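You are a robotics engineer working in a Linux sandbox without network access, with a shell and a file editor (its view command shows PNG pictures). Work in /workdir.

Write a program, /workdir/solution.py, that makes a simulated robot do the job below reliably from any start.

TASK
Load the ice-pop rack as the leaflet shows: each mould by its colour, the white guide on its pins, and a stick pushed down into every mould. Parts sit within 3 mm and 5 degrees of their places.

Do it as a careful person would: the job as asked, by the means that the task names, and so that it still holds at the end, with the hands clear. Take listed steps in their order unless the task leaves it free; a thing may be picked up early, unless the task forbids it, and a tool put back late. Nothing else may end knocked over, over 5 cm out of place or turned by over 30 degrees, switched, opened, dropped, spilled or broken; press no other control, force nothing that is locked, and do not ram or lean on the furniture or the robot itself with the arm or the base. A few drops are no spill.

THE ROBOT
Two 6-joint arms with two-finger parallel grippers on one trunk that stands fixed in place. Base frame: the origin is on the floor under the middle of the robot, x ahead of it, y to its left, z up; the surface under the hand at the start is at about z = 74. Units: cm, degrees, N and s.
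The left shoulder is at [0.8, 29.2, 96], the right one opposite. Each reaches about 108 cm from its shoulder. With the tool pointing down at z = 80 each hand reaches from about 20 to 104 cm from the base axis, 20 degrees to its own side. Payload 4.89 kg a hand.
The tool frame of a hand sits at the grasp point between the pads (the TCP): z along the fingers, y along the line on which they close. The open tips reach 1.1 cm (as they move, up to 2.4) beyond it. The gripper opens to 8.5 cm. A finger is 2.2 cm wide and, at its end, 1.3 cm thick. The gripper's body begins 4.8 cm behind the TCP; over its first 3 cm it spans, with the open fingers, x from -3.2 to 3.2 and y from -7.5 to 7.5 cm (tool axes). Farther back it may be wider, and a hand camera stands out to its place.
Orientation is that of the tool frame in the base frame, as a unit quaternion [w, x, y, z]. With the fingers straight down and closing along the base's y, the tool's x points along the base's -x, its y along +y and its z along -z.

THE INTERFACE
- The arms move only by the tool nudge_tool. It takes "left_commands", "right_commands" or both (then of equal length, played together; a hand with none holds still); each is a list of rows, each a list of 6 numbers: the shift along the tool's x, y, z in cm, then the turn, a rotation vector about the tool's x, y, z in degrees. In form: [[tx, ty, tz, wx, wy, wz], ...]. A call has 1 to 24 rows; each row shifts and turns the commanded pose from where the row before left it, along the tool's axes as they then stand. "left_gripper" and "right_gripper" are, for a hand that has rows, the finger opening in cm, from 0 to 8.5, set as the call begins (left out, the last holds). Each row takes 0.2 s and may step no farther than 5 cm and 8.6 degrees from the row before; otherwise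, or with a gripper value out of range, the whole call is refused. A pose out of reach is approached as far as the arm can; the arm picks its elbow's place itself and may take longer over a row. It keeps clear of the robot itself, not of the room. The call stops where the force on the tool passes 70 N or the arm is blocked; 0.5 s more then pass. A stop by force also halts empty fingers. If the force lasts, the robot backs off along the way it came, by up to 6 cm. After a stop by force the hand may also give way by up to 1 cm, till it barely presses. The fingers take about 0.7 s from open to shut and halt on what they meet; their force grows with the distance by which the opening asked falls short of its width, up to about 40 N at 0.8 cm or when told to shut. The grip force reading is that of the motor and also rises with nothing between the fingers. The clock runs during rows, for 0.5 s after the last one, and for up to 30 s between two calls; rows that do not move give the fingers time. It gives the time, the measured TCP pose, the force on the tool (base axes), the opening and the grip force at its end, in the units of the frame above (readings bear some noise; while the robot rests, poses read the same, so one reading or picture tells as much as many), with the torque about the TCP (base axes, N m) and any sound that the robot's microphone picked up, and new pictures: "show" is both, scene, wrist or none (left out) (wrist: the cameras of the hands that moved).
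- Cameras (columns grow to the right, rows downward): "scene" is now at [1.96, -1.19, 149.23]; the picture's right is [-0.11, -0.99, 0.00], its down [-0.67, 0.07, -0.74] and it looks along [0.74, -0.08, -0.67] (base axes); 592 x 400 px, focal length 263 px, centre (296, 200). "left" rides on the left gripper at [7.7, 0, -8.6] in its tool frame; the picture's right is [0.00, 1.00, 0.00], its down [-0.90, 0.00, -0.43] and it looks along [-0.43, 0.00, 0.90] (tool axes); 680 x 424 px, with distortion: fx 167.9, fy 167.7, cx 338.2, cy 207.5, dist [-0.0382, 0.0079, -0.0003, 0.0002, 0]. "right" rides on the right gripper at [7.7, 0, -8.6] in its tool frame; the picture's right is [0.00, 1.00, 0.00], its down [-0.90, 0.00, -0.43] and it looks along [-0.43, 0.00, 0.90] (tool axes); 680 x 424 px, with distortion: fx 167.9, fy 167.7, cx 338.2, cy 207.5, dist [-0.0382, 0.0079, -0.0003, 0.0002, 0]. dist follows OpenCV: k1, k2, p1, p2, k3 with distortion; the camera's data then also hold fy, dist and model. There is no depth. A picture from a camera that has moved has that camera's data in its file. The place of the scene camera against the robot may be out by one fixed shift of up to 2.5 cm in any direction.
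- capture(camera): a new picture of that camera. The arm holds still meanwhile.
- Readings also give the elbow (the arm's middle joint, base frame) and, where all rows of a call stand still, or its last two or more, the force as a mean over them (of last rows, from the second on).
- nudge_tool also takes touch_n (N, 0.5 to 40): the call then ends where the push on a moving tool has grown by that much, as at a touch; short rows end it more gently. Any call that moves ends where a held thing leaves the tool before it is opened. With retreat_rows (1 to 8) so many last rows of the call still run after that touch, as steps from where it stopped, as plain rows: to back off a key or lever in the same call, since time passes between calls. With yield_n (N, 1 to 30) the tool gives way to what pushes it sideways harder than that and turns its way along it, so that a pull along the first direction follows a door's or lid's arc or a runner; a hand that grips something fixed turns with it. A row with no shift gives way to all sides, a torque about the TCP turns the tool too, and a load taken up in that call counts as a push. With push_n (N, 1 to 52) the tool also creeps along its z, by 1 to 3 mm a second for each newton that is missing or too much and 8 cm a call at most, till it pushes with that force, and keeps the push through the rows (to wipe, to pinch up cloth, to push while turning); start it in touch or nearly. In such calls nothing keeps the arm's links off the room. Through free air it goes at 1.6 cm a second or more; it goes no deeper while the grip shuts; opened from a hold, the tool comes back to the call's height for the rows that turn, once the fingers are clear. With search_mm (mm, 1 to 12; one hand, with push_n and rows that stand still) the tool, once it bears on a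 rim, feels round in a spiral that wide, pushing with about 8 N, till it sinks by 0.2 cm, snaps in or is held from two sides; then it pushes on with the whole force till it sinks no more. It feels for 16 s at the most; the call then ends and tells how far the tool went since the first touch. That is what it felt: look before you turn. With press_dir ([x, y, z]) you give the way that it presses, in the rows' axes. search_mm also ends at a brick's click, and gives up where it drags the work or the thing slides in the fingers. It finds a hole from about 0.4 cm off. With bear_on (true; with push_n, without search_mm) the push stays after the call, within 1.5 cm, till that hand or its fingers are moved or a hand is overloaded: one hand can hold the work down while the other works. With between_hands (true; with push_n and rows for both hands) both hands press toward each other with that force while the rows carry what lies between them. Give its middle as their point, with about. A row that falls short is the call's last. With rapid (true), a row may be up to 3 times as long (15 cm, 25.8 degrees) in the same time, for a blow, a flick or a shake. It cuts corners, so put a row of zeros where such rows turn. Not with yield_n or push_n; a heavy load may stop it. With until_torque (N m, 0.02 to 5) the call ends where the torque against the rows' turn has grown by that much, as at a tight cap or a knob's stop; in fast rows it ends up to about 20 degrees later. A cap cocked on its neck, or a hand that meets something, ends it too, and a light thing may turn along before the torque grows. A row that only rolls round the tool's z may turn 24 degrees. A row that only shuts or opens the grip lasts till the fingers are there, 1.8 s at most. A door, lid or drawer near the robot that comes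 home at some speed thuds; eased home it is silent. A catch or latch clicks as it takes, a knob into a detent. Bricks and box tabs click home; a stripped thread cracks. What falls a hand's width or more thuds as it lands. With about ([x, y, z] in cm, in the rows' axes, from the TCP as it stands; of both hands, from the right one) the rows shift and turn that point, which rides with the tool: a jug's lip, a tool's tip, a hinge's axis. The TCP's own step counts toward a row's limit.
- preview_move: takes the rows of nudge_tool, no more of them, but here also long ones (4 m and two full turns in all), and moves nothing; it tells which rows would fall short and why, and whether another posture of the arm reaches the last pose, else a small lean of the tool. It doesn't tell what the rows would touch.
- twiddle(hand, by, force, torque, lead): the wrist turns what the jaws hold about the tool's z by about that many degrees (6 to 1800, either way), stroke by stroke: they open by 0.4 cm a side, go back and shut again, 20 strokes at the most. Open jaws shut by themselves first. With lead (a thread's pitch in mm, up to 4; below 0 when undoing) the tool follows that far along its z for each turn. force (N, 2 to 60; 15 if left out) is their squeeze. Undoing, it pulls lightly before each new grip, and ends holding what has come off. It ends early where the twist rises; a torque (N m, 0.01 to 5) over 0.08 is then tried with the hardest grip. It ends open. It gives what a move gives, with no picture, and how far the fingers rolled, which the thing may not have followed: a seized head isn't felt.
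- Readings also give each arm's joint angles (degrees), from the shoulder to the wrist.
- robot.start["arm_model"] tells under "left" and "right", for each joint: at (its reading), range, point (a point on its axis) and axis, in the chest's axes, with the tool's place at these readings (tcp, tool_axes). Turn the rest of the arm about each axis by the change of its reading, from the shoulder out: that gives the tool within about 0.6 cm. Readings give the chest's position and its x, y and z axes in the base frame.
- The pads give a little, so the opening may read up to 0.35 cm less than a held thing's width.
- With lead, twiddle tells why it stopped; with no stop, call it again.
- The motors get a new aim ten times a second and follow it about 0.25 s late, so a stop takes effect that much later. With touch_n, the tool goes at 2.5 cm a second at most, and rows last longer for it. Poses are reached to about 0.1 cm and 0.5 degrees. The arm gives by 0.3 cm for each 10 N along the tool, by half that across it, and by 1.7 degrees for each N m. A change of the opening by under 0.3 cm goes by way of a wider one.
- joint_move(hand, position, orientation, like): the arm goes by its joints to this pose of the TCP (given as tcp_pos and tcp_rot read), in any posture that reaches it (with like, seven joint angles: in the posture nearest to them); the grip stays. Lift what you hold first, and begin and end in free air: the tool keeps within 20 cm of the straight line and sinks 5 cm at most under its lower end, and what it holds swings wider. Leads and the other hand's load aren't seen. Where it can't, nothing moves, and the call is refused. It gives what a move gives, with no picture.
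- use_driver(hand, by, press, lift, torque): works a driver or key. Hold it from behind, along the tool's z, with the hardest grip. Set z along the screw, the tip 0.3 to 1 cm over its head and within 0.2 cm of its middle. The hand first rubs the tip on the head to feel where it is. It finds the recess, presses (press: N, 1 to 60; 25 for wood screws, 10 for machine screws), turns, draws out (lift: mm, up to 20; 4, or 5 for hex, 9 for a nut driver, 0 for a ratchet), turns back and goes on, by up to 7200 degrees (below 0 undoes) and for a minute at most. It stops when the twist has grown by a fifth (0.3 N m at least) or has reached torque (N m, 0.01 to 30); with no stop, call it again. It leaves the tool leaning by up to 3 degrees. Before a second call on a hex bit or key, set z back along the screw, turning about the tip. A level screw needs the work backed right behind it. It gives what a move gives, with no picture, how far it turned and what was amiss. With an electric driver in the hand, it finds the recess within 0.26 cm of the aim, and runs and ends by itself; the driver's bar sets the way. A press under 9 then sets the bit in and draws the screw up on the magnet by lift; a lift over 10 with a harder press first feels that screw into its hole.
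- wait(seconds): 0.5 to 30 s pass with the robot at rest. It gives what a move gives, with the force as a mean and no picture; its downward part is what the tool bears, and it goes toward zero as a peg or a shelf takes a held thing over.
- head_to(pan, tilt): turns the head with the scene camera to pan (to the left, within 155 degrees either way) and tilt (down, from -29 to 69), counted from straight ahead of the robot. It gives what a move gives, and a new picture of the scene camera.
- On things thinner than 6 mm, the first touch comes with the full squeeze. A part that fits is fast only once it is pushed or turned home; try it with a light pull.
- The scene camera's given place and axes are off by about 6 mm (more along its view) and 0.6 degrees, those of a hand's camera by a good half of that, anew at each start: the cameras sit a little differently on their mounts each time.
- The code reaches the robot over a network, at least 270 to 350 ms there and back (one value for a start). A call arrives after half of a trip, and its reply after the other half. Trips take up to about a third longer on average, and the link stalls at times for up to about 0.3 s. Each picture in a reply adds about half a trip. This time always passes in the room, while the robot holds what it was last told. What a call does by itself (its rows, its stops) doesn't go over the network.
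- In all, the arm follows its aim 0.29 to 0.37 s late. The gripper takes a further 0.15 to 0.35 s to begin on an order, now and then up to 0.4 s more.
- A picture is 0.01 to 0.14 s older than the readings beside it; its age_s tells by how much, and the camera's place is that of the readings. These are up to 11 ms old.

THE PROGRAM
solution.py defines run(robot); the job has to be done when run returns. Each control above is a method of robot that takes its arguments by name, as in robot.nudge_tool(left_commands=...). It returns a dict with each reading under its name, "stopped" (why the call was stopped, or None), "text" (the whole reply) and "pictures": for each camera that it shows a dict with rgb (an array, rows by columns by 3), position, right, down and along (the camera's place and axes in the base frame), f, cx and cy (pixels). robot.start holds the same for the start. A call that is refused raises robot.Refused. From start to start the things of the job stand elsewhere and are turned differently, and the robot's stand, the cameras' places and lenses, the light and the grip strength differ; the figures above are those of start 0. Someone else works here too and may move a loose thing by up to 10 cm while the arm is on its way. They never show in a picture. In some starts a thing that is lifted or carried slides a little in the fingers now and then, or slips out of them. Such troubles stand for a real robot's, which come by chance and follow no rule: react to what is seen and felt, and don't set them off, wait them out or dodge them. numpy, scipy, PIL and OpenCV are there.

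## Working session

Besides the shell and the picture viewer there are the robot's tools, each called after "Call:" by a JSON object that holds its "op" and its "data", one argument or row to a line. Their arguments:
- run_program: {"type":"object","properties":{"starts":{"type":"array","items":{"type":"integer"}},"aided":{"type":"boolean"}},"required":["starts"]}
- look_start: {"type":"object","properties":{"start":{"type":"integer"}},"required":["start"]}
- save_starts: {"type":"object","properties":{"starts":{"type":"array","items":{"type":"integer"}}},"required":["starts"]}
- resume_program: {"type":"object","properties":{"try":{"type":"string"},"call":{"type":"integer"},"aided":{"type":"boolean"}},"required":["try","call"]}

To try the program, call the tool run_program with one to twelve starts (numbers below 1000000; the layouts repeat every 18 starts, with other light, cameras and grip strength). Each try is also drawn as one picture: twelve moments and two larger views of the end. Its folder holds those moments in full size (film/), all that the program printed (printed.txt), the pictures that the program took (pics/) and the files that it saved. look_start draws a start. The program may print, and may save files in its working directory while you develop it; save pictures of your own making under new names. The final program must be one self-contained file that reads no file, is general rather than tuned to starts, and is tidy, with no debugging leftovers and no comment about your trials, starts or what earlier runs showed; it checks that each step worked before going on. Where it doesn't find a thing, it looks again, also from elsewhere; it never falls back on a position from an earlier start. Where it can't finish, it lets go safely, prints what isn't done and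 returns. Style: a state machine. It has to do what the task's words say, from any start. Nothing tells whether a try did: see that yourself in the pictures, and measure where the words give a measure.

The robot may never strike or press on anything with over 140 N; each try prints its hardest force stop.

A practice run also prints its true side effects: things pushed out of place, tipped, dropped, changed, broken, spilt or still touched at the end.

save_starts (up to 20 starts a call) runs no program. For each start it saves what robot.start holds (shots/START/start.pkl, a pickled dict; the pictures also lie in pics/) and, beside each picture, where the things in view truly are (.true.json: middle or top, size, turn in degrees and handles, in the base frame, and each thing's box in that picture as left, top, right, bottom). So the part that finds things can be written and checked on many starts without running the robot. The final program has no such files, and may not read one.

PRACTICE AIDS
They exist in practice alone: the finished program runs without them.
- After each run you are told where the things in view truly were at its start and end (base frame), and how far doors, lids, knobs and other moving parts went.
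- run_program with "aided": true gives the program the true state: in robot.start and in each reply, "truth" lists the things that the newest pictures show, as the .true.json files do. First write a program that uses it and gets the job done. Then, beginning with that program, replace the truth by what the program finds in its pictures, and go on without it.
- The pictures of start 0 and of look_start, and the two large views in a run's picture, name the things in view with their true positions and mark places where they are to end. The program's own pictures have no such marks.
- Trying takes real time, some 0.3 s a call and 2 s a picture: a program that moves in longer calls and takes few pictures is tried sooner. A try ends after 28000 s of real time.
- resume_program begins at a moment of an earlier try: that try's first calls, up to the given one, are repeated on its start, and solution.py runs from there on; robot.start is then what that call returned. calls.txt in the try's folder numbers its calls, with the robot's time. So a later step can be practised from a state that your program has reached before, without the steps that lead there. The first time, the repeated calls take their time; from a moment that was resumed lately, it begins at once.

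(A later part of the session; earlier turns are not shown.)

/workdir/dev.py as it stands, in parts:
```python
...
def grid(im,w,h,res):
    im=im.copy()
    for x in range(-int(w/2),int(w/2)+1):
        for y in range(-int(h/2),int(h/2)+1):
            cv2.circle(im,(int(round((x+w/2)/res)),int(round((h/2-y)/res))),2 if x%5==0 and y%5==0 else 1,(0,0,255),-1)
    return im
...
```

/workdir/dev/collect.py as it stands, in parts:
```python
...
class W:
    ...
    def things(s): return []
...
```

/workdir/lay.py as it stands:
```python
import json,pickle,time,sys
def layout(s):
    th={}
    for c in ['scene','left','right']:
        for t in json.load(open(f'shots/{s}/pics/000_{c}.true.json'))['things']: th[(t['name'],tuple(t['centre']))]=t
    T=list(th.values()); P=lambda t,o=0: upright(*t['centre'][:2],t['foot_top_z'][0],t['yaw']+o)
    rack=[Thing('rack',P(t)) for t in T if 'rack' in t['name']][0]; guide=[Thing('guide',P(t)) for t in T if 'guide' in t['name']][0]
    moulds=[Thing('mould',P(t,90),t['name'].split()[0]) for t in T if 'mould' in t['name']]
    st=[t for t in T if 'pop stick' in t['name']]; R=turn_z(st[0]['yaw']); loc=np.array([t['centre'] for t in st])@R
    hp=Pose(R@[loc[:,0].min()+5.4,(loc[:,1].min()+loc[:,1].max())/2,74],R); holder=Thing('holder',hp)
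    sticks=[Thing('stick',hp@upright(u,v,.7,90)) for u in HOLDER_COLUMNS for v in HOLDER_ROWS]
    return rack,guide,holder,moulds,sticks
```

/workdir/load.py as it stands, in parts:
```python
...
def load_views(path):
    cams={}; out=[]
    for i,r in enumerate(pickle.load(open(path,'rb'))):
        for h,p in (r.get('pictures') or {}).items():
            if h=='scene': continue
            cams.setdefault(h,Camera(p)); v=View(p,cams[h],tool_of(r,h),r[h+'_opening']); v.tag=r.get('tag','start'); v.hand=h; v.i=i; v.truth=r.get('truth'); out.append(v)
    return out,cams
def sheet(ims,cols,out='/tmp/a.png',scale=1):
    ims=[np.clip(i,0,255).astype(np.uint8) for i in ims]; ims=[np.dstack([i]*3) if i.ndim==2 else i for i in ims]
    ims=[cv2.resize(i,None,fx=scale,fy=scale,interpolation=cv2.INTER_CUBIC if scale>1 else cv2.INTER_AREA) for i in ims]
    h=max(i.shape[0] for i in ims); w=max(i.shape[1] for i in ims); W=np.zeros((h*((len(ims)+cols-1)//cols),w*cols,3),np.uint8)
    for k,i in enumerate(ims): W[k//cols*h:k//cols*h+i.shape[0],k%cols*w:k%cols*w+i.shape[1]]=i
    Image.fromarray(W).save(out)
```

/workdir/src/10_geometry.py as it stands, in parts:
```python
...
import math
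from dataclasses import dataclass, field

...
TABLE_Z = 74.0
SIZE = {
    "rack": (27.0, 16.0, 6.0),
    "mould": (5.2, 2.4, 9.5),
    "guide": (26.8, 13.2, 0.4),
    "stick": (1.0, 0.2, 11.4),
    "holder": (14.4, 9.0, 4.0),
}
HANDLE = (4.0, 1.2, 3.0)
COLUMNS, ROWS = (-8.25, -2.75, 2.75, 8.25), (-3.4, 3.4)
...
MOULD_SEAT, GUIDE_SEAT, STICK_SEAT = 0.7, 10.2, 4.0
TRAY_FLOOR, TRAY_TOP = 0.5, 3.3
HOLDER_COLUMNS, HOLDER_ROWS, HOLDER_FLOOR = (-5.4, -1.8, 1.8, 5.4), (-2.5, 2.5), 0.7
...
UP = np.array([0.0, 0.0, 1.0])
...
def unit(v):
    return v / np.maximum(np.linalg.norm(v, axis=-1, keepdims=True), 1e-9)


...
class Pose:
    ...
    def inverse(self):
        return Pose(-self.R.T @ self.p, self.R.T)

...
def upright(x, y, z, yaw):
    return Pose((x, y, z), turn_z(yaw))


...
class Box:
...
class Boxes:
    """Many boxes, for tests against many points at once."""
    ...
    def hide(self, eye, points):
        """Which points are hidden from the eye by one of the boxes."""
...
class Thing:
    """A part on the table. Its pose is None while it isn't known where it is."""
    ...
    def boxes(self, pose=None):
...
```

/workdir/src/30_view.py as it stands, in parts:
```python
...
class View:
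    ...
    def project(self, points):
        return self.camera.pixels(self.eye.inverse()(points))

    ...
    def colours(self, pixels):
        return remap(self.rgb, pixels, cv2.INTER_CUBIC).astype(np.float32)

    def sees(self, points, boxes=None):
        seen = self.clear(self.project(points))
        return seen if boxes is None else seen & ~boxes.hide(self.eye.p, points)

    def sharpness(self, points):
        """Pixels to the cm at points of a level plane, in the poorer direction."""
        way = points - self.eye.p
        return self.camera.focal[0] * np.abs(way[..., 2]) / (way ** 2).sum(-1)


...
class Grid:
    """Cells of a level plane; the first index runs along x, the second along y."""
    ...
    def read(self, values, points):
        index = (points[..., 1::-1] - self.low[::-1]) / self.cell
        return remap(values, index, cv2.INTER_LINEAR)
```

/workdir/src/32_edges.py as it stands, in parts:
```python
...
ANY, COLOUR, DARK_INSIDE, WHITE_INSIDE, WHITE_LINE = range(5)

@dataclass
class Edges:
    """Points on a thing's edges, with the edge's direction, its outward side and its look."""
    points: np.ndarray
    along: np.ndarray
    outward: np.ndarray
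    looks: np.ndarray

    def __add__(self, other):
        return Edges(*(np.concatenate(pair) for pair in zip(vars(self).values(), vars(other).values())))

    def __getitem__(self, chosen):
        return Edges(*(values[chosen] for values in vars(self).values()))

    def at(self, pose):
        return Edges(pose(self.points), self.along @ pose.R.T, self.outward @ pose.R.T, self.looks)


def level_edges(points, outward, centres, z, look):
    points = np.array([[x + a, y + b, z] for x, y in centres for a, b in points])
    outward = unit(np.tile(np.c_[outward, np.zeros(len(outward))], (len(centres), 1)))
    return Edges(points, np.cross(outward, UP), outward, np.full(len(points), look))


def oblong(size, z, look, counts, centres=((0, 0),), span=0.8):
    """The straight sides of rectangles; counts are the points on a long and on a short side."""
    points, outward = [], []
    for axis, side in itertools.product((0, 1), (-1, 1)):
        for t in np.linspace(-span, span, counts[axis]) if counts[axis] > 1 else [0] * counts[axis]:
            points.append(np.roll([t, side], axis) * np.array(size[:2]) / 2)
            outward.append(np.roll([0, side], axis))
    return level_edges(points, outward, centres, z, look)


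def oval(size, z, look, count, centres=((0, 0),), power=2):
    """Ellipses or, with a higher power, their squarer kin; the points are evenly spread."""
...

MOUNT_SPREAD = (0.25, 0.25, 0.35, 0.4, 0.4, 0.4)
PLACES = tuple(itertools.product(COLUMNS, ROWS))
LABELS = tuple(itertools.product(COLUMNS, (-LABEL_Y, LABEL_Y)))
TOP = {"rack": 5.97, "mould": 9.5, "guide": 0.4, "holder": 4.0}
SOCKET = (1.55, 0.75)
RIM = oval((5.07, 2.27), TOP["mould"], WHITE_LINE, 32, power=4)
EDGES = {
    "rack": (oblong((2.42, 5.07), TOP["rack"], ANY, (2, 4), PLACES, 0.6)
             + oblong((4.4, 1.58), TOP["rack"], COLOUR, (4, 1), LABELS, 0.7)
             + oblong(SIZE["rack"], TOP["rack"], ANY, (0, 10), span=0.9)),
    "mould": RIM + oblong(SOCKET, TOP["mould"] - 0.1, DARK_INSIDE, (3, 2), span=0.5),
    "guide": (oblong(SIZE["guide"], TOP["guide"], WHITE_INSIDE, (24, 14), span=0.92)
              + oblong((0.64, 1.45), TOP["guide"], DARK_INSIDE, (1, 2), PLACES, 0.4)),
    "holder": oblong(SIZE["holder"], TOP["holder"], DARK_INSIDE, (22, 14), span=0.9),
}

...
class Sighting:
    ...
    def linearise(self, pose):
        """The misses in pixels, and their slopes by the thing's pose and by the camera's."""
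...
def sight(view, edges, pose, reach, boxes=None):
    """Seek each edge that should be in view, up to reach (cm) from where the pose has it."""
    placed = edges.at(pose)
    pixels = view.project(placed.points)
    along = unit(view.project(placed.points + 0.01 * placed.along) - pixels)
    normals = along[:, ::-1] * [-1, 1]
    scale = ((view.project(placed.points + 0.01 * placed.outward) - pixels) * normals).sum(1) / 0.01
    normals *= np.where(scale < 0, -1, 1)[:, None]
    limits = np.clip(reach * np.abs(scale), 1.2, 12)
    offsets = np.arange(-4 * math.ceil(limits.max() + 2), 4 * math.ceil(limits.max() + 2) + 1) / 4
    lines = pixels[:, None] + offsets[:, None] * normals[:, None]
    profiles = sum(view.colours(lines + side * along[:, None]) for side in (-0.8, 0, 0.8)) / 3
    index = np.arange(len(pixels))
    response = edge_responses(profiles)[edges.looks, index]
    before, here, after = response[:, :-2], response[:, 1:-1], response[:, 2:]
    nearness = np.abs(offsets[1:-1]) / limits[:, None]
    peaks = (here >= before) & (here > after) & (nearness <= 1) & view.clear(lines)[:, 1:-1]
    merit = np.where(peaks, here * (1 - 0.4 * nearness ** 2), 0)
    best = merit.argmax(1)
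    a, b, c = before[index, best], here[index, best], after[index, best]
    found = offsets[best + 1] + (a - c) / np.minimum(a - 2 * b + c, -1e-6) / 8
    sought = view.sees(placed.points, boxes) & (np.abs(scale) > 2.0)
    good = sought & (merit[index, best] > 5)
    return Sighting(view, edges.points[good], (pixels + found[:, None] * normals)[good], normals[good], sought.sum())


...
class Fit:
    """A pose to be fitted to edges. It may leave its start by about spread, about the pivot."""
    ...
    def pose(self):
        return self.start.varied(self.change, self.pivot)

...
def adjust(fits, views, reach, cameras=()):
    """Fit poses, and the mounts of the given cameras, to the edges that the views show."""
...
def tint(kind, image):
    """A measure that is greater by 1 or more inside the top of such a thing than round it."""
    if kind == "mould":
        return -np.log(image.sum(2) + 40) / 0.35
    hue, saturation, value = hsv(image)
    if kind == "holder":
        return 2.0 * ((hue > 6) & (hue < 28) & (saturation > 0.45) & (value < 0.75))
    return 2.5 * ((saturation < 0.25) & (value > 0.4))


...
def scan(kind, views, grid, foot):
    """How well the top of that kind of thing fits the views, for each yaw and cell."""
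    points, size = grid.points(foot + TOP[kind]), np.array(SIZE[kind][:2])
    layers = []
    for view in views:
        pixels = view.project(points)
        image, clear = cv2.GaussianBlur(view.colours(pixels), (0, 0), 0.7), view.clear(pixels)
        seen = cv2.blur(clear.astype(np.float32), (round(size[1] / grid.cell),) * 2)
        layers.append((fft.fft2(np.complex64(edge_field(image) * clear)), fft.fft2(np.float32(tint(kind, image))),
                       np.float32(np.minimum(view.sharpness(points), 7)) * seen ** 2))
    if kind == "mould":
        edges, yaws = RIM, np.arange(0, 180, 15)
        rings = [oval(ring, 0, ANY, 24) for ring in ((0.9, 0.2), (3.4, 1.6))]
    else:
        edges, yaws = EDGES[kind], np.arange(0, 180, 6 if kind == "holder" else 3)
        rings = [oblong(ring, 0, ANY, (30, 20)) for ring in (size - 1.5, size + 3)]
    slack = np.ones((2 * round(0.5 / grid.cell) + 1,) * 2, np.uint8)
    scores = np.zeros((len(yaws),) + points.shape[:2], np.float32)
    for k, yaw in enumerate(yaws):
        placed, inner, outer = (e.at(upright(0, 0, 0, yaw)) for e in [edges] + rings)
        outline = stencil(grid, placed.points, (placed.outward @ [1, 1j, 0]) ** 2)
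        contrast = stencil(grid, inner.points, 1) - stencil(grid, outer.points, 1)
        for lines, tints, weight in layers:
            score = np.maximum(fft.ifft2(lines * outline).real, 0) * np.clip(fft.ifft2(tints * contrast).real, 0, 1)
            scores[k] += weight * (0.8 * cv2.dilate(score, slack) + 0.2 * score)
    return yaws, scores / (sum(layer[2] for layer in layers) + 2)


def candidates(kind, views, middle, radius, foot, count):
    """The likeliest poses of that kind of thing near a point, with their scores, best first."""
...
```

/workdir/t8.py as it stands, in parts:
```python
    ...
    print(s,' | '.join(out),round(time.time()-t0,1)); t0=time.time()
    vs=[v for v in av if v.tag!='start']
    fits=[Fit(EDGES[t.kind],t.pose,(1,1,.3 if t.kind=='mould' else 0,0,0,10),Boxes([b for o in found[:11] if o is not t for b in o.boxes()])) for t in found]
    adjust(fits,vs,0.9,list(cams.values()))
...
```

View /tmp/a.png

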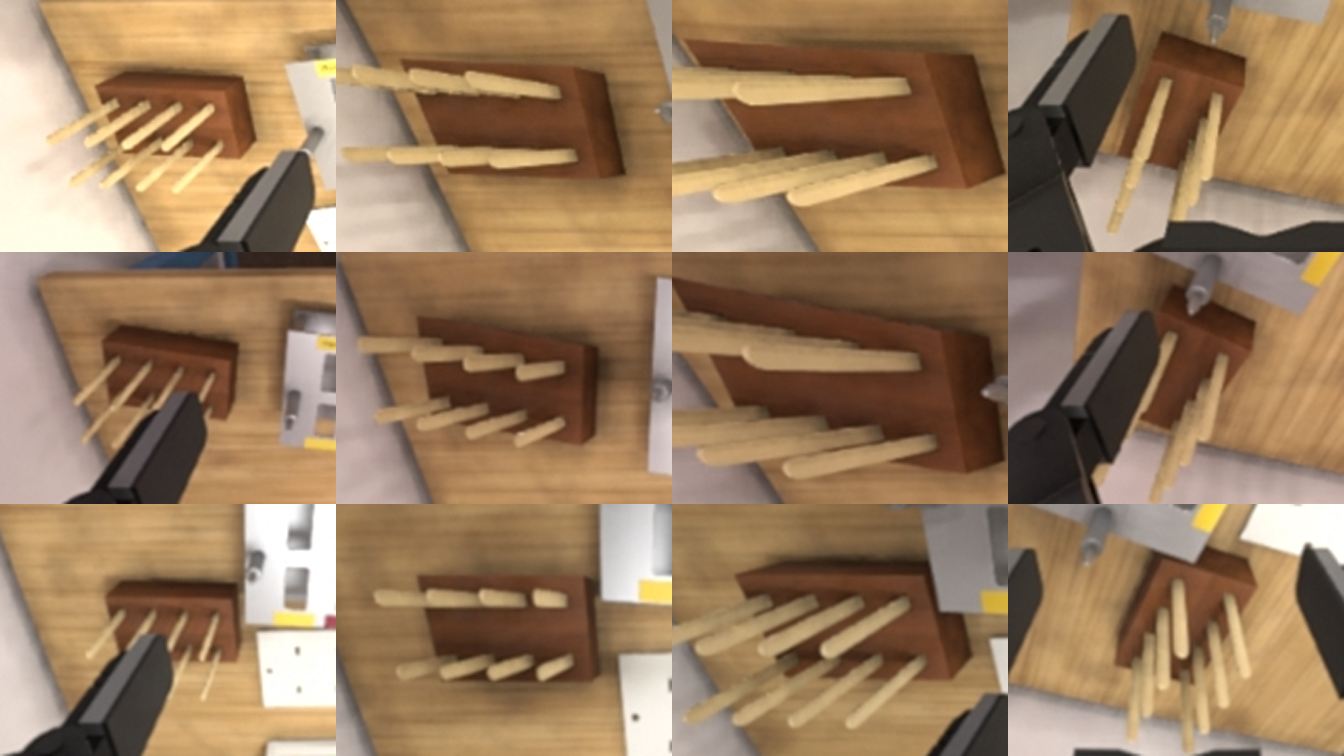

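```bash
cd /workdir && python3 - <<'E'
s=open('/workdir/src/32_edges.py').read()
a=s.index('@dataclass\nclass Edges'); b=s.index('def oblong')
s=s[:a]+'''@dataclass
class Edges:
    """Points on a thing's edges, with the edge's direction, its outward side and its look.

    A point shows while the cosine of its outward side to the eye's bearing is within facing.
    """
    points: np.ndarray
    along: np.ndarray
    outward: np.ndarray
    looks: np.ndarray
    facing: np.ndarray

    def __add__(self, other):
        return Edges(*(np.concatenate(pair) for pair in zip(vars(self).values(), vars(other).values())))

    def at(self, pose):
        return replace(self, points=pose(self.points), along=self.along @ pose.R.T, outward=self.outward @ pose.R.T)

    def only(self, least, most):
        """These edges as part of an outline, which depends on where it is seen from."""
        return replace(self, facing=np.tile([least, most], (len(self.points), 1)))


def level_edges(points, outward, centres, z, look):
    points = np.array([[x + a, y + b, z] for x, y in centres for a, b in points])
    outward = unit(np.tile(np.c_[outward, np.zeros(len(outward))], (len(centres), 1)))
    return Edges(points, np.cross(outward, UP), outward, np.full(len(points), look), None).only(-2, 2)


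'''+s[b:]
s=s.replace('''    "holder": oblong(SIZE["holder"], TOP["holder"], DARK_INSIDE, (22, 14), span=0.9),
''','''    "holder": (oblong(SIZE["holder"], SIZE["holder"][2], DARK_INSIDE, (22, 14), span=0.92).only(-1, -0.02)
               + oblong(SIZE["holder"], 0, DARK_INSIDE, (22, 14), span=0.92).only(0.02, 1)),
''')
s=s.replace('"holder": 4.0}','"holder": 2.5}')
s=s.replace('''    sought = view.sees(placed.points, boxes) & (np.abs(scale) > 2.0)
''','''    facing = (unit((pose.inverse()(view.eye.p) - edges.points) * [1, 1, 0]) * edges.outward).sum(1)
    sought = (view.sees(placed.points, boxes) & (np.abs(scale) > 2.0)
              & (facing >= edges.facing[:, 0]) & (facing <= edges.facing[:, 1]))
''')
s=s.replace('return 2.0 * ((hue > 6)','return 1.0 * ((hue > 6)')
s=s.replace('''            score = np.maximum(fft.ifft2(lines * outline).real, 0) * np.clip(fft.ifft2(tints * contrast).real, 0, 1)
''','''            score = np.clip(fft.ifft2(tints * contrast).real, 0, 1)
            if kind != "holder":
                score *= np.maximum(fft.ifft2(lines * outline).real, 0)
''')
s=s.replace('(size - 1.5, size + 3)','(size - 1.5, size + 4)')
open('/workdir/src/32_edges.py','w').write(s)
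s=open('/workdir/src/10_geometry.py').read()
s=s.replace('import dataclass, field','import dataclass, field, replace')
open('/workdir/src/10_geometry.py','w').write(s)
s=open('/workdir/t8.py').read()
s=s.replace("    vs=[v for v in av if v.tag!='start']\n","""    hd=found[2]; f=Fit(EDGES['holder'],hd.pose,(2,2,0,0,0,15),Boxes(found[0].boxes())); adjust([f],vs,2.0); hd.pose=f.pose
    st=[Thing('stick',hd.pose@upright(u,v,.7,90)) for u in HOLDER_COLUMNS for v in HOLDER_ROWS]
    vs=[v for v in av if v.tag!='start']
""").replace("for o in found[:11]","for o in found[:11]+st")
open('/workdir/t8.py','w').write(s)
E
python3 t8.py 0 1 2 3 4 5 6 7 8 | cut -c1-130
```

```text
0 rack *0.36 0.21 0.18 | guide *0.52 0.28 0.25 | holder *0.53 0.45 0.39 | *0.76 *0.75 *0.73 *0.66 *0.63 *0.60 *0.57 *0.41 0.40 0.3
    [-0.02 -0.11 -0.    0.41] [ 0.04 -0.09  0.    0.29] [ 0.1  -0.23  0.    0.44] moulds max [0.06 0.06 0.12 0.71] z -0.07 
    sup [0.98 0.97 0.92 0.96 0.97 0.98 0.95 0.91 0.95 0.95 0.89 0.2  0.33] [array([-0.2 ,  0.08,  0.01,  0.07,  0.15, -0.15]), arr
1 rack *0.46 0.22 0.16 | guide *0.50 0.31 0.28 | holder *0.54 0.51 0.39 | *0.77 *0.72 *0.67 *0.63 *0.63 *0.61 *0.56 *0.52 0.41 0.3
    [-0.04  0.11 -0.    0.29] [0.01 0.02 0.   0.17] [-0.05 -0.    0.    0.38] moulds max [0.07 0.08 0.1  0.56] z -0.07 
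    sup [0.96 0.9  0.81 0.95 0.97 0.98 1.   0.96 0.98 0.97 0.88 0.31 0.25] [array([ 0.03,  0.07,  0.72,  0.17,  0.06, -0.12]), arr
2 rack *0.42 0.21 0.19 | guide *0.50 0.32 0.31 | holder 0.47 *0.42 0.32 | *0.72 *0.71 *0.68 *0.67 *0.65 *0.64 *0.59 *0.57 0.33 0.3
    [-0.08  0.11 -0.   -0.26] [-0.04 -0.01  0.   -0.16] [-0.06 -0.13  0.    0.02] moulds max [0.04 0.07 0.07 0.75] z -0.05 
    sup [0.95 0.92 0.84 0.96 0.91 0.95 0.99 0.99 0.99 0.9  0.95 0.25 0.21] [array([ 0.31, -0.26,  0.36,  0.24,  0.08,  0.04]), arr
3 rack *0.35 0.15 0.15 | guide *0.29 0.19 0.19 | holder *0.56 0.53 0.44 | *0.78 *0.72 *0.66 *0.66 *0.64 *0.63 *0.61 *0.59 0.30 0.2
    [ 0.08  0.06 -0.   -0.29] [0.19 0.01 0.   0.21] [-0.05 -0.13  0.   -0.7 ] moulds max [0.09 0.05 0.11 0.45] z -0.06 
    sup [0.97 0.91 0.73 0.96 0.99 0.92 0.98 0.92 0.94 0.99 0.88 0.19 0.28] [array([ 0.44, -0.47,  0.5 ,  0.18, -0.12,  0.34]), arr
4 rack *0.40 0.25 0.15 | guide *0.54 0.31 0.28 | holder 0.57 *0.50 0.48 | *0.78 *0.75 *0.72 *0.66 *0.64 *0.61 *0.60 *0.55 0.30 0.2
    [ 0.02 -0.06 -0.    0.31] [ 0.02 -0.11  0.    0.08] [ 0.04 -0.24  0.    0.01] moulds max [0.05 0.06 0.12 0.41] z -0.09 
    sup [0.98 0.98 0.89 0.96 0.97 0.97 0.98 0.86 0.97 0.98 0.93 0.27 0.25] [array([-0.34, -0.14, -0.22,  0.25, -0.14, -0.12]), arr
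5 rack *0.45 0.19 0.18 | guide *0.46 0.28 0.27 | holder *0.56 0.49 0.40 | *0.66 *0.65 *0.61 *0.56 *0.56 *0.55 *0.55 *0.48 0.32 0.2
    [ 0.12  0.   -0.    0.29] [ 0.17 -0.04  0.    0.23] [ 0.06 -0.13  0.   -0.13] moulds max [0.12 0.04 0.09 1.19] z -0.06 
    sup [0.98 0.92 0.79 0.98 0.94 0.95 0.95 0.93 0.96 0.97 0.88 0.28 0.23] [array([ 0.08,  0.01,  0.56,  0.16, -0.48,  0.14]), arr
6 rack *0.50 0.19 0.16 | guide *0.54 0.31 0.31 | holder *0.54 0.42 0.40 | *0.73 *0.69 *0.68 *0.67 *0.67 *0.66 *0.65 *0.63 0.36 0.2
    [-0.08  0.04 -0.   -0.54] [0.01 0.01 0.   0.45] [-0.05 -0.1   0.    0.14] moulds max [0.08 0.08 0.15 0.33] z -0.08 
    sup [0.98 0.92 0.82 0.99 0.97 0.97 0.98 0.96 0.77 0.94 0.99 0.31 0.27] [array([-0.2 ,  0.27,  0.59, -0.02,  0.05,  0.03]), arr
7 rack *0.47 0.20 0.20 | guide *0.51 0.35 0.32 | holder *0.64 0.56 0.45 | *0.70 *0.67 *0.66 *0.64 *0.64 *0.63 *0.61 *0.55 0.33 0.3
    [ 0.07  0.01 -0.   -0.13] [ 0.11 -0.02  0.    0.2 ] [ 0.09 -0.17  0.   -0.24] moulds max [0.05 0.07 0.08 0.6 ] z -0.06 
    sup [0.98 0.97 0.94 0.97 0.96 0.95 0.99 0.96 1.   0.92 0.91 0.33 0.31] [array([-0.  , -0.23,  0.11, -0.08, -0.04, -0.05]), arr
8 rack *0.43 0.22 0.20 | guide *0.55 0.32 0.29 | holder *0.54 0.46 0.38 | *0.79 *0.75 *0.73 *0.72 *0.67 *0.62 *0.61 *0.57 0.30 0.3
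    [ 0.01 -0.   -0.   -0.07] [0.1  0.01 0.   0.04] [ 0.11 -0.17  0.    0.07] moulds max [0.02 0.04 0.08 0.32] z -0.05 
    sup [0.97 0.96 0.89 0.98 0.97 1.   0.97 0.96 0.96 0.95 0.88 0.25 0.2 ] [array([-0.03, -0.17,  0.41, -0.02,  0.17,  0.27]), arr
```

```bash
cd /workdir && cat > src/34_table.py <<'E'

# ----------------------------------------------------------------------------- the table

class Table:
    """A map of the table's top: its edges, the wall at its right, the tray and strange things."""

    def __init__(self, views, things):
        self.grid = grid = Grid((36, -90), (130, 64), 0.5)
        points = grid.points(TABLE_Z)
        known = Boxes([Box(b.pose, b.half + 0.5) for thing in things for b in thing.boxes()])
        pictured, seen, wood, blue = np.zeros((4,) + points.shape[:2], int)
        for view in views:
            pixels = view.project(points)
            hue, saturation, value = hsv(view.colours(pixels))
            clear = view.clear(pixels) & (view.sharpness(points) > 1.0)
            pictured += clear
            clear[clear] = ~known.hide(view.eye.p, points[clear])
            seen += clear
            wood += (clear & (hue > 26) & (hue < np.where(value > 0.97, 62, 50))
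                     & (saturation > 0.27) & (saturation < 0.68) & (value > np.where(saturation > 0.42, 0.25, 0.5)))
            blue += clear & (hue < -120) & (saturation > 0.25)
        bare = ndimage.binary_opening(wood > seen / 4, np.ones((3, 3)))
        top = self._hulls(ndimage.binary_opening(bare, np.ones((7, 7))), whole=True)
        tray = self._hulls(ndimage.binary_opening((blue > seen / 2) & top, np.ones((3, 3))))
        rows = top.sum(1) > top.sum(1).max() / 2
        self.wall = np.median(grid.ys[top[rows].argmax(1)]) - 1.2
        behind_edge = top.cumsum(0) > 3
        strange = ~bare & ~ndimage.binary_dilation(tray, iterations=2) & behind_edge & ((seen > 0) | (pictured == 0))
        strange = ndimage.binary_opening(strange & (grid.ys > self.wall + 4), np.ones((5, 5)))
        self.from_strangers, self.from_tray, self.from_all = (
            np.float32(ndimage.distance_transform_edt(~taken) * grid.cell) if taken.any() else np.full(top.shape, 99, np.float32)
            for taken in (strange, tray, strange | tray | ~top))

    @staticmethod
    def _hulls(mask, whole=False):
        """The mask with the hollows of each patch filled, or of all patches as one."""
        image = np.zeros(mask.shape, np.uint8)
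        patches = cv2.findContours(np.uint8(mask), cv2.RETR_EXTERNAL, cv2.CHAIN_APPROX_SIMPLE)[0]
        for patch in [np.vstack(patches)] if whole and patches else patches:
            cv2.fillConvexPoly(image, cv2.convexHull(patch), 1)
        return image > 0
E
cat > t11.py <<'E'
exec(open('load.py').read())
EDGE=[-66,-66,-61.4,-57,-56,-56.5,-61,-58.5,-67,-60,-71.6,-72,-72,-67.7,-61.4,-56.6,-55,-56]
ims=[]
for s in range(9):
    av,cams=load_views(glob.glob(f'runs/00[67]_start{s}/log.pkl')[0]); rack,guide,holder,moulds,sticks=layout(s)
    vs=[v for v in av if v.tag!='start']; t0=time.time()
    T=Table(vs,[rack,guide,holder]+moulds+sticks); print(s,T.wall,EDGE[s],round(time.time()-t0,1))
    P=T.grid.points(74); w=np.array([v.sharpness(P)**4*v.clear(v.project(P)) for v in vs])[...,None]
    im=(np.array([v.colours(v.project(P)) for v in vs])*w).sum(0)/(w.sum(0)+1e-9)
    im=cv2.resize(im,None,fx=1.45,fy=1.45)
    for m,c in ((T.from_all,(0,255,0)),(T.from_strangers,(255,0,255)),(T.from_tray,(0,255,255))):
        k=np.uint8(cv2.resize(m,None,fx=1.45,fy=1.45)<.25); im[(k>0)&(cv2.erode(k,np.ones((3,3)))==0)]=c
    ims.append(im[::-1,::-1])
sheet(ims,3)
E
python3 t11.py
```

```text
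0 -65.7 -66 1.6
1 -67.7 -66 1.6
2 -62.2 -61.4 1.5
3 -57.7 -57 1.7
4 -55.7 -56 1.5
5 -56.7 -56.5 1.5
6 -61.7 -61 1.5
7 -56.2 -58.5 1.4
8 -67.2 -67 1.7
```

View /tmp/a.png

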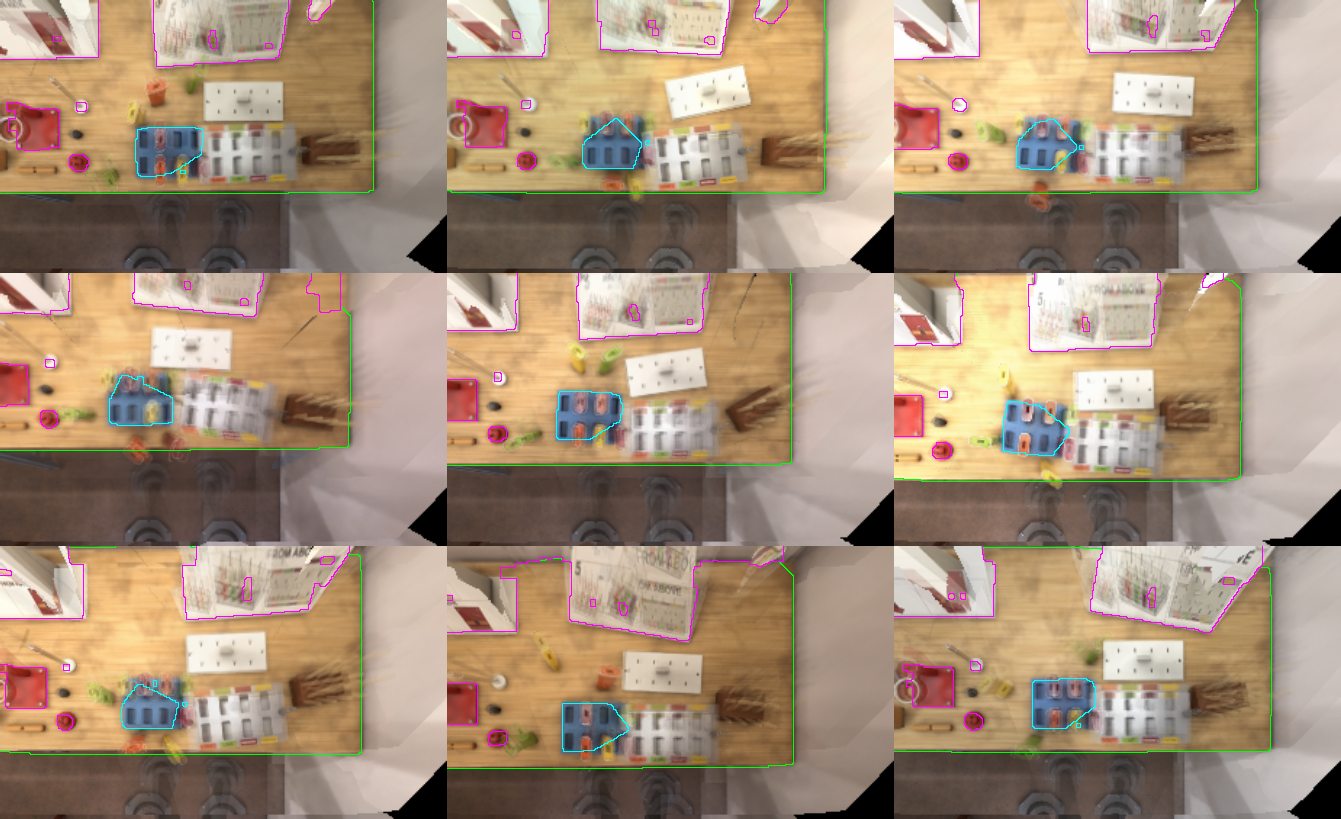

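```bash
cd /workdir && cat > t12.py <<'E'
exec(open('load.py').read())
for s in range(9):
    av,cams=load_views(glob.glob(f'runs/00[67]_start{s}/log.pkl')[0]); rack,guide,holder,moulds,sticks=layout(s)
    vs=[v for v in av if v.tag!='start']
    fits=[Fit(EDGES[t.kind],t.pose,(1,1,0,0,0,10)) for t in [rack,guide]+moulds]; adjust(fits,vs,.9,list(cams.values()))
    T=Table(vs,[rack,guide,holder]+moulds+sticks); out=[]
    for v in vs:
        if v.hand!='right' or v.i not in(3,4): continue
        ys=np.arange(T.wall-8,T.wall+8,.1)
        for z,xs in ((74,np.arange(90,98.)),(0,np.arange(25,40.))):
            P=np.array([[[x,y,z] for y in ys] for x in xs]); px=v.project(P)
            if not v.clear(px).all(): out.append('-'); continue
            c=v.colours(px).mean(0); g=np.linalg.norm(ndimage.gaussian_filter1d(c-(c.mean(1,keepdims=True) if z else 0),2,axis=0,order=1),axis=1); out.append(f'z{z}:{ys[g.argmax()]:.1f}')
    print(s,T.wall,out)
E
python3 t12.py
```

```text
0 -66.2 ['-', 'z0:-66.6', 'z74:-65.1', 'z0:-66.6']
1 -66.7 ['-', 'z0:-66.4', 'z74:-65.1', 'z0:-66.4']
2 -61.2 ['-', 'z0:-61.4', 'z74:-60.1', 'z0:-61.4']
3 -56.2 ['-', 'z0:-56.6', 'z74:-55.2', 'z0:-56.6']
4 -56.2 ['-', 'z0:-56.6', 'z74:-55.2', 'z0:-56.5']
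5 -56.2 ['-', 'z0:-56.6', 'z74:-55.3', 'z0:-60.8']
6 -61.7 ['-', 'z0:-61.5', 'z74:-60.2', 'z0:-59.8']
7 -56.2 ['-', 'z0:-56.6', 'z74:-55.1', 'z0:-63.0']
8 -66.2 ['-', 'z0:-66.5', 'z74:-65.1', 'z0:-69.8']
```

```bash
cd /workdir && cat > t13.py <<'E'
exec(open('load.py').read())
ims=[]
vs,cams=load_views('runs/005_start7/log.pkl'); rack,guide,holder,moulds,sticks=layout(7)
sv=[v for v in vs if 1<=v.i<=7]
fits=[Fit(EDGES[t.kind],t.pose,(1,1,0,0,0,10)) for t in [rack,guide]+moulds]; adjust(fits,sv,.9,[cams['right']]); print(cams['right'].error)
# side rectification of loose moulds: vertical plane through the long axis / short axis
def side(v,pose,ax,off):
    a,z=np.meshgrid(np.arange(-4,4,.03),np.arange(10.5,-1,-.03)); P=np.zeros(a.shape+(3,)); P[...,ax]=a; P[...,1-ax]=off; P[...,2]=z
    im=v.colours(v.project(pose(P)))
    for x in ((-2.6,2.6) if ax==0 else (-1.2,1.2)): im[::6,int((x+4)/.03)]=(0,0,255)
    for zz in (0,9.1,9.5): im[int((10.5-zz)/.03),::6]=(0,0,255)
    return im
C=[]
for s in range(9):
    av,cams=load_views(glob.glob(f'runs/00[67]_start{s}/log.pkl')[0]); rack,guide,holder,moulds,sticks=layout(s)
    if s not in (0,4,7,8): continue
    vs=[v for v in av if v.tag!='start']
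    fits=[Fit(EDGES[t.kind],t.pose,(1,1,0,0,0,10)) for t in [rack,guide]+moulds]; adjust(fits,vs,.9,list(cams.values()))
    for m,f in zip(moulds,fits[2:]):
        if m.pose.p[2]>74.2: continue
        B=Boxes([b for o in [rack]+moulds if o is not m for b in o.boxes()])
        for v in vs:
            e=f.pose.inverse()(v.eye.p)
            if not v.sees(f.pose([[0,0,0],[0,0,9.5],[2,0,0],[-2,0,0]]),B).all(): continue
            for ax in (0,1):
                if abs(e[ax])<.3*abs(e[1-ax]) and abs(e[1-ax])>12: C.append((np.linalg.norm(e),ax,side(v,f.pose,ax,np.sign(e[1-ax])*(.6,1.8)[ax])))
C.sort(key=lambda c:c[0]); sheet([c[2] for c in C if c[1]==0][:5]+[c[2] for c in C if c[1]==1][:5],5)
E
python3 t13.py
```

```text
[-0.04 -0.18  0.09 -0.   -0.07  0.  ]
```

View /tmp/a.png

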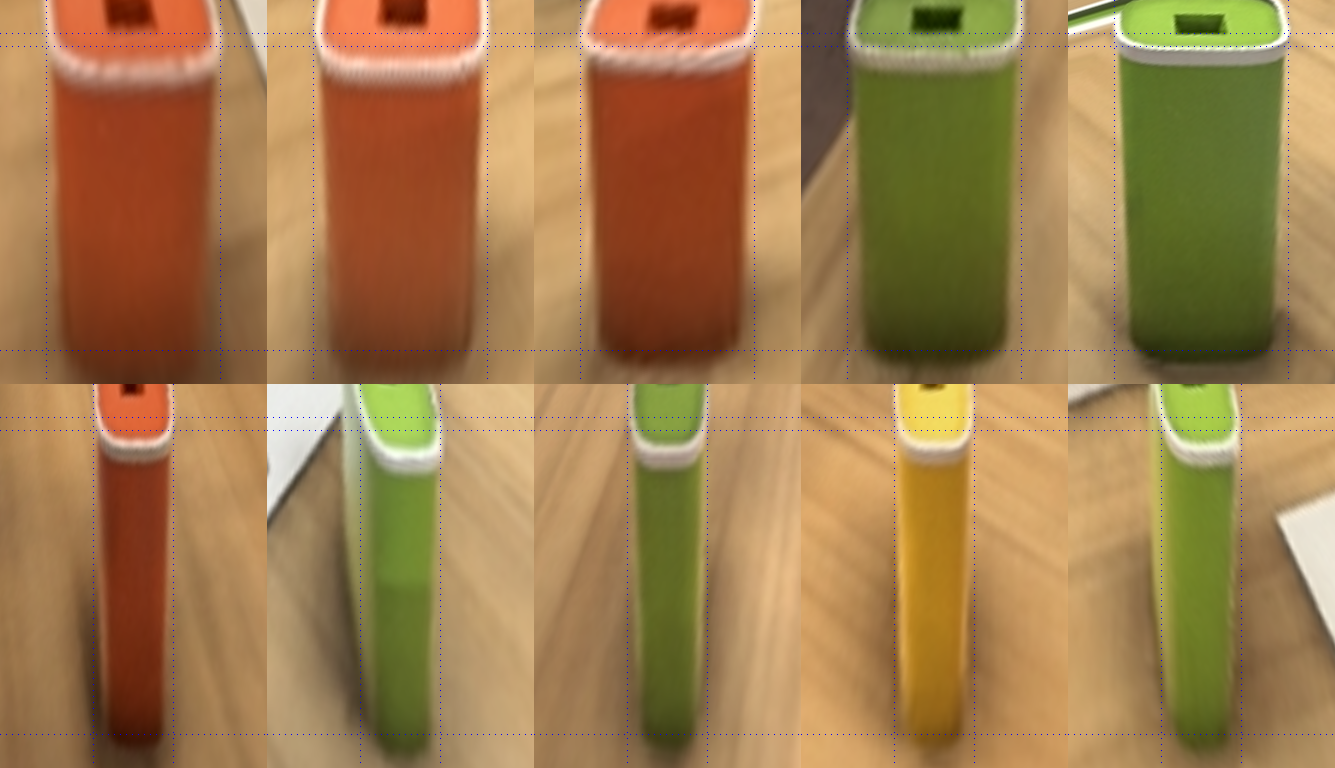

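```bash
cd /workdir && python3 - <<'E'
s=open('/workdir/src/32_edges.py').read()
s=s.replace('''MOUNT_SPREAD = (0.25, 0.25, 0.35,''','''def block_outline(size, look):
    """The outline of a block, as seen from above."""
    return (oblong(size, size[2], look, (22, 14), span=0.92).only(-1, -0.02)
            + oblong(size, 0, look, (22, 14), span=0.92).only(0.02, 1))


def mould_outline(foot=(4.4, 1.75), neck=(4.95, 2.15), height=9.1, sides=24):
    """The outline of a mould's tapering body, as seen from above."""
    angles = np.arange(sides) * 2 * np.pi / sides
    outward = np.c_[np.cos(angles), np.sin(angles)]

    def section(size):
        pull = outward * size
        return np.array(size) / 2 * np.cbrt(pull) / (np.abs(pull) ** (4 / 3)).sum(1, keepdims=True) ** 0.25

    low, high = section(foot), section(neck)
    edges = oval(foot, 0, COLOUR, 60, power=4).only(0.3, 1)
    for share in np.linspace(0.08, 0.8, 7):
        ring = level_edges(low + share * (high - low), outward, [(0, 0)], share * height, COLOUR)
        ring.along = unit(np.c_[high - low, np.full(sides, height)])
        edges += ring.only(-math.sin(np.pi / sides), math.sin(np.pi / sides))
    return edges


MOUNT_SPREAD = (0.25, 0.25, 0.45,''')
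a=s.index('    "holder": (oblong'); b=s.index('}\n',a)
s=s[:a]+'''    "holder": block_outline(SIZE["holder"], DARK_INSIDE),
    "tray": block_outline(SIZE["tray"], COLOUR),
'''+s[b:]
s=s.replace('"holder": 2.5}','"holder": 2.5, "tray": 2.5}')
s=s.replace('''    return 2.5 * ((saturation''','''    if kind == "tray":
        return 1.0 * ((hue < -120) & (saturation > 0.25))
    return 2.5 * ((saturation''')
s=s.replace('''np.arange(0, 180, 6 if kind == "holder" else 3)''','''np.arange(0, 180, 6 if kind in BLOCKS else 3)''').replace('if kind != "holder":','if kind not in BLOCKS:')
s=s.replace('SOCKET = (1.55','BLOCKS = ("holder", "tray")\nSOCKET = (1.55')
open('/workdir/src/32_edges.py','w').write(s)
s=open('/workdir/src/10_geometry.py').read()
s=s.replace('''    "holder": (14.4, 9.0, 4.0),
''','''    "holder": (14.4, 9.0, 4.0),
    "tray": (20.4, 15.8, 3.2),
''').replace('TRAY_FLOOR, TRAY_TOP = 0.5, 3.3','TRAY_FLOOR = 0.5')
open('/workdir/src/10_geometry.py','w').write(s)
E
cat > t13.py <<'E'
exec(open('load.py').read())
from collections import defaultdict
R=defaultdict(list)
def acc(name,edges,pose,vs,B,key):
    for v in vs:
        sg=sight(v,edges,pose,.4,B)
        if not len(sg.points): continue
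        m,bp,_=sg.linearise(pose)
        for p,mm,g in zip(sg.points,m,bp):
            i=np.abs(edges.points-p).sum(1).argmin(); o=edges.outward[i]; sc=g[:3]@o
            k=key(p,o)
            if abs(sc)>4 and k: R[name+k].append(-mm/sc)
ax=lambda o:'x' if abs(o[0])>.9 else 'y' if abs(o[1])>.9 else None
for s in range(9):
    av,cams=load_views(glob.glob(f'runs/00[67]_start{s}/log.pkl')[0]); rack,guide,holder,moulds,sticks=layout(s)
    vs=[v for v in av if v.tag!='start']
    c=candidates('tray',vs[:4],(82,-10),(32,55),74,2); tray=Thing('tray',c[0][1]); f=Fit(EDGES['tray'],tray.pose,(2,2,0,0,0,15),Boxes([b for o in [rack]+moulds for b in o.boxes()])); adjust([f],vs,2.0); tray.pose=f.pose
    print(s,[round(x[0],2) for x in c],f.pose.p,round(f.pose.yaw),round(f.support,2))
    T=[rack,guide,holder,tray]+moulds; BB=lambda t:Boxes([b for o in T+sticks if o is not t for b in o.boxes()])
    fits=[Fit(EDGES[t.kind],t.pose,(1,1,0,0,0,10),BB(t)) for t in T]; adjust(fits,vs,.9,list(cams.values()))
    for t,f in zip(T,fits):
        acc(t.kind,EDGES[t.kind],f.pose,vs,f.boxes,lambda p,o: ax(o) and f' {ax(o)} z{p[2]:.1f} '+(('out' if abs(p[0])>13 or (t.kind=='guide' and abs(p[1])>6.5) else 'lab' if abs(p[1])>6.2 else 'hole') if t.kind in('rack','guide') else ''))
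        if t.kind=='mould' and t.pose.p[2]<74.2: acc('body',mould_outline(),f.pose,vs,f.boxes,lambda p,o: ax(o) and f' {ax(o)} z{p[2]:.1f}')
for k in sorted(R): print(k,len(R[k]),np.percentile(R[k],[25,50,75]))
E
python3 t13.py
```

```text
0 [0.56, 0.39] [77.5   5.97 74.  ] 90 0.51
1 [0.48, 0.41] [80.22  5.41 74.  ] 90 0.4
2 [0.49, 0.38] [79.79 10.01 74.  ] 85 0.51
3 [0.57, 0.42] [85.58 15.58 74.  ] 89 0.3
4 [0.54, 0.4] [80.25 15.03 74.  ] 87 0.58
5 [0.53, 0.44] [75.91 14.99 74.  ] 84 0.42
6 [0.54, 0.41] [75.52 10.62 74.  ] 90 0.44
7 [0.54, 0.41] [67.57 13.2  74.  ] 89 0.48
8 [0.54, 0.45] [75.31  5.5  74.  ] 90 0.45
body x z0.0 325 [-0.2  -0.13 -0.09]
body x z0.7 73 [-0.06 -0.03  0.01]
body x z1.8 77 [-0.04 -0.01  0.02]
body x z2.9 86 [-0.04 -0.    0.03]
body x z4.0 86 [-0.03  0.    0.04]
body x z5.1 84 [-0.03  0.02  0.05]
body x z6.2 87 [-0.02  0.02  0.06]
body x z7.3 82 [-0.03  0.03  0.06]
body y z0.0 1247 [-0.09 -0.03  0.02]
body y z0.7 80 [0.01 0.08 0.16]
body y z1.8 88 [0.01 0.09 0.14]
body y z2.9 96 [0.   0.07 0.13]
body y z4.0 90 [0.03 0.08 0.13]
body y z5.1 97 [-0.    0.07  0.12]
body y z6.2 89 [-0.04  0.04  0.11]
body y z7.3 89 [-0.15  0.02  0.1 ]
guide x z0.4 hole 1586 [-0.14 -0.08 -0.03]
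guide x z0.4 out 1252 [-0.    0.05  0.1 ]
guide y z0.4 hole 726 [-0.17 -0.07 -0.03]
guide y z0.4 out 2227 [0.01 0.04 0.07]
holder x z0.0  329 [0.   0.02 0.05]
holder x z4.0  192 [0.04 0.09 0.15]
holder y z0.0  429 [-0.    0.02  0.07]
holder y z4.0  834 [-0.01  0.02  0.06]
mould x z9.4  1935 [-0.06 -0.02  0.01]
mould x z9.5  2908 [-0.    0.01  0.03]
mould y z9.4  2979 [-0.09 -0.03  0.02]
mould y z9.5  11060 [0.02 0.04 0.07]
rack x z6.0 hole 4096 [-0.04 -0.01  0.01]
rack x z6.0 lab 1076 [-0.04 -0.01  0.02]
rack x z6.0 out 1244 [-0.02  0.01  0.04]
rack y z6.0 hole 2125 [-0.03 -0.01  0.02]
rack y z6.0 lab 4405 [-0.03 -0.01  0.01]
tray x z0.0  258 [-0.03  0.01  0.05]
tray x z3.2  750 [0.02 0.05 0.08]
tray y z0.0  252 [-0.02  0.05  0.12]
tray y z3.2  1718 [0.03 0.07 0.13]
```

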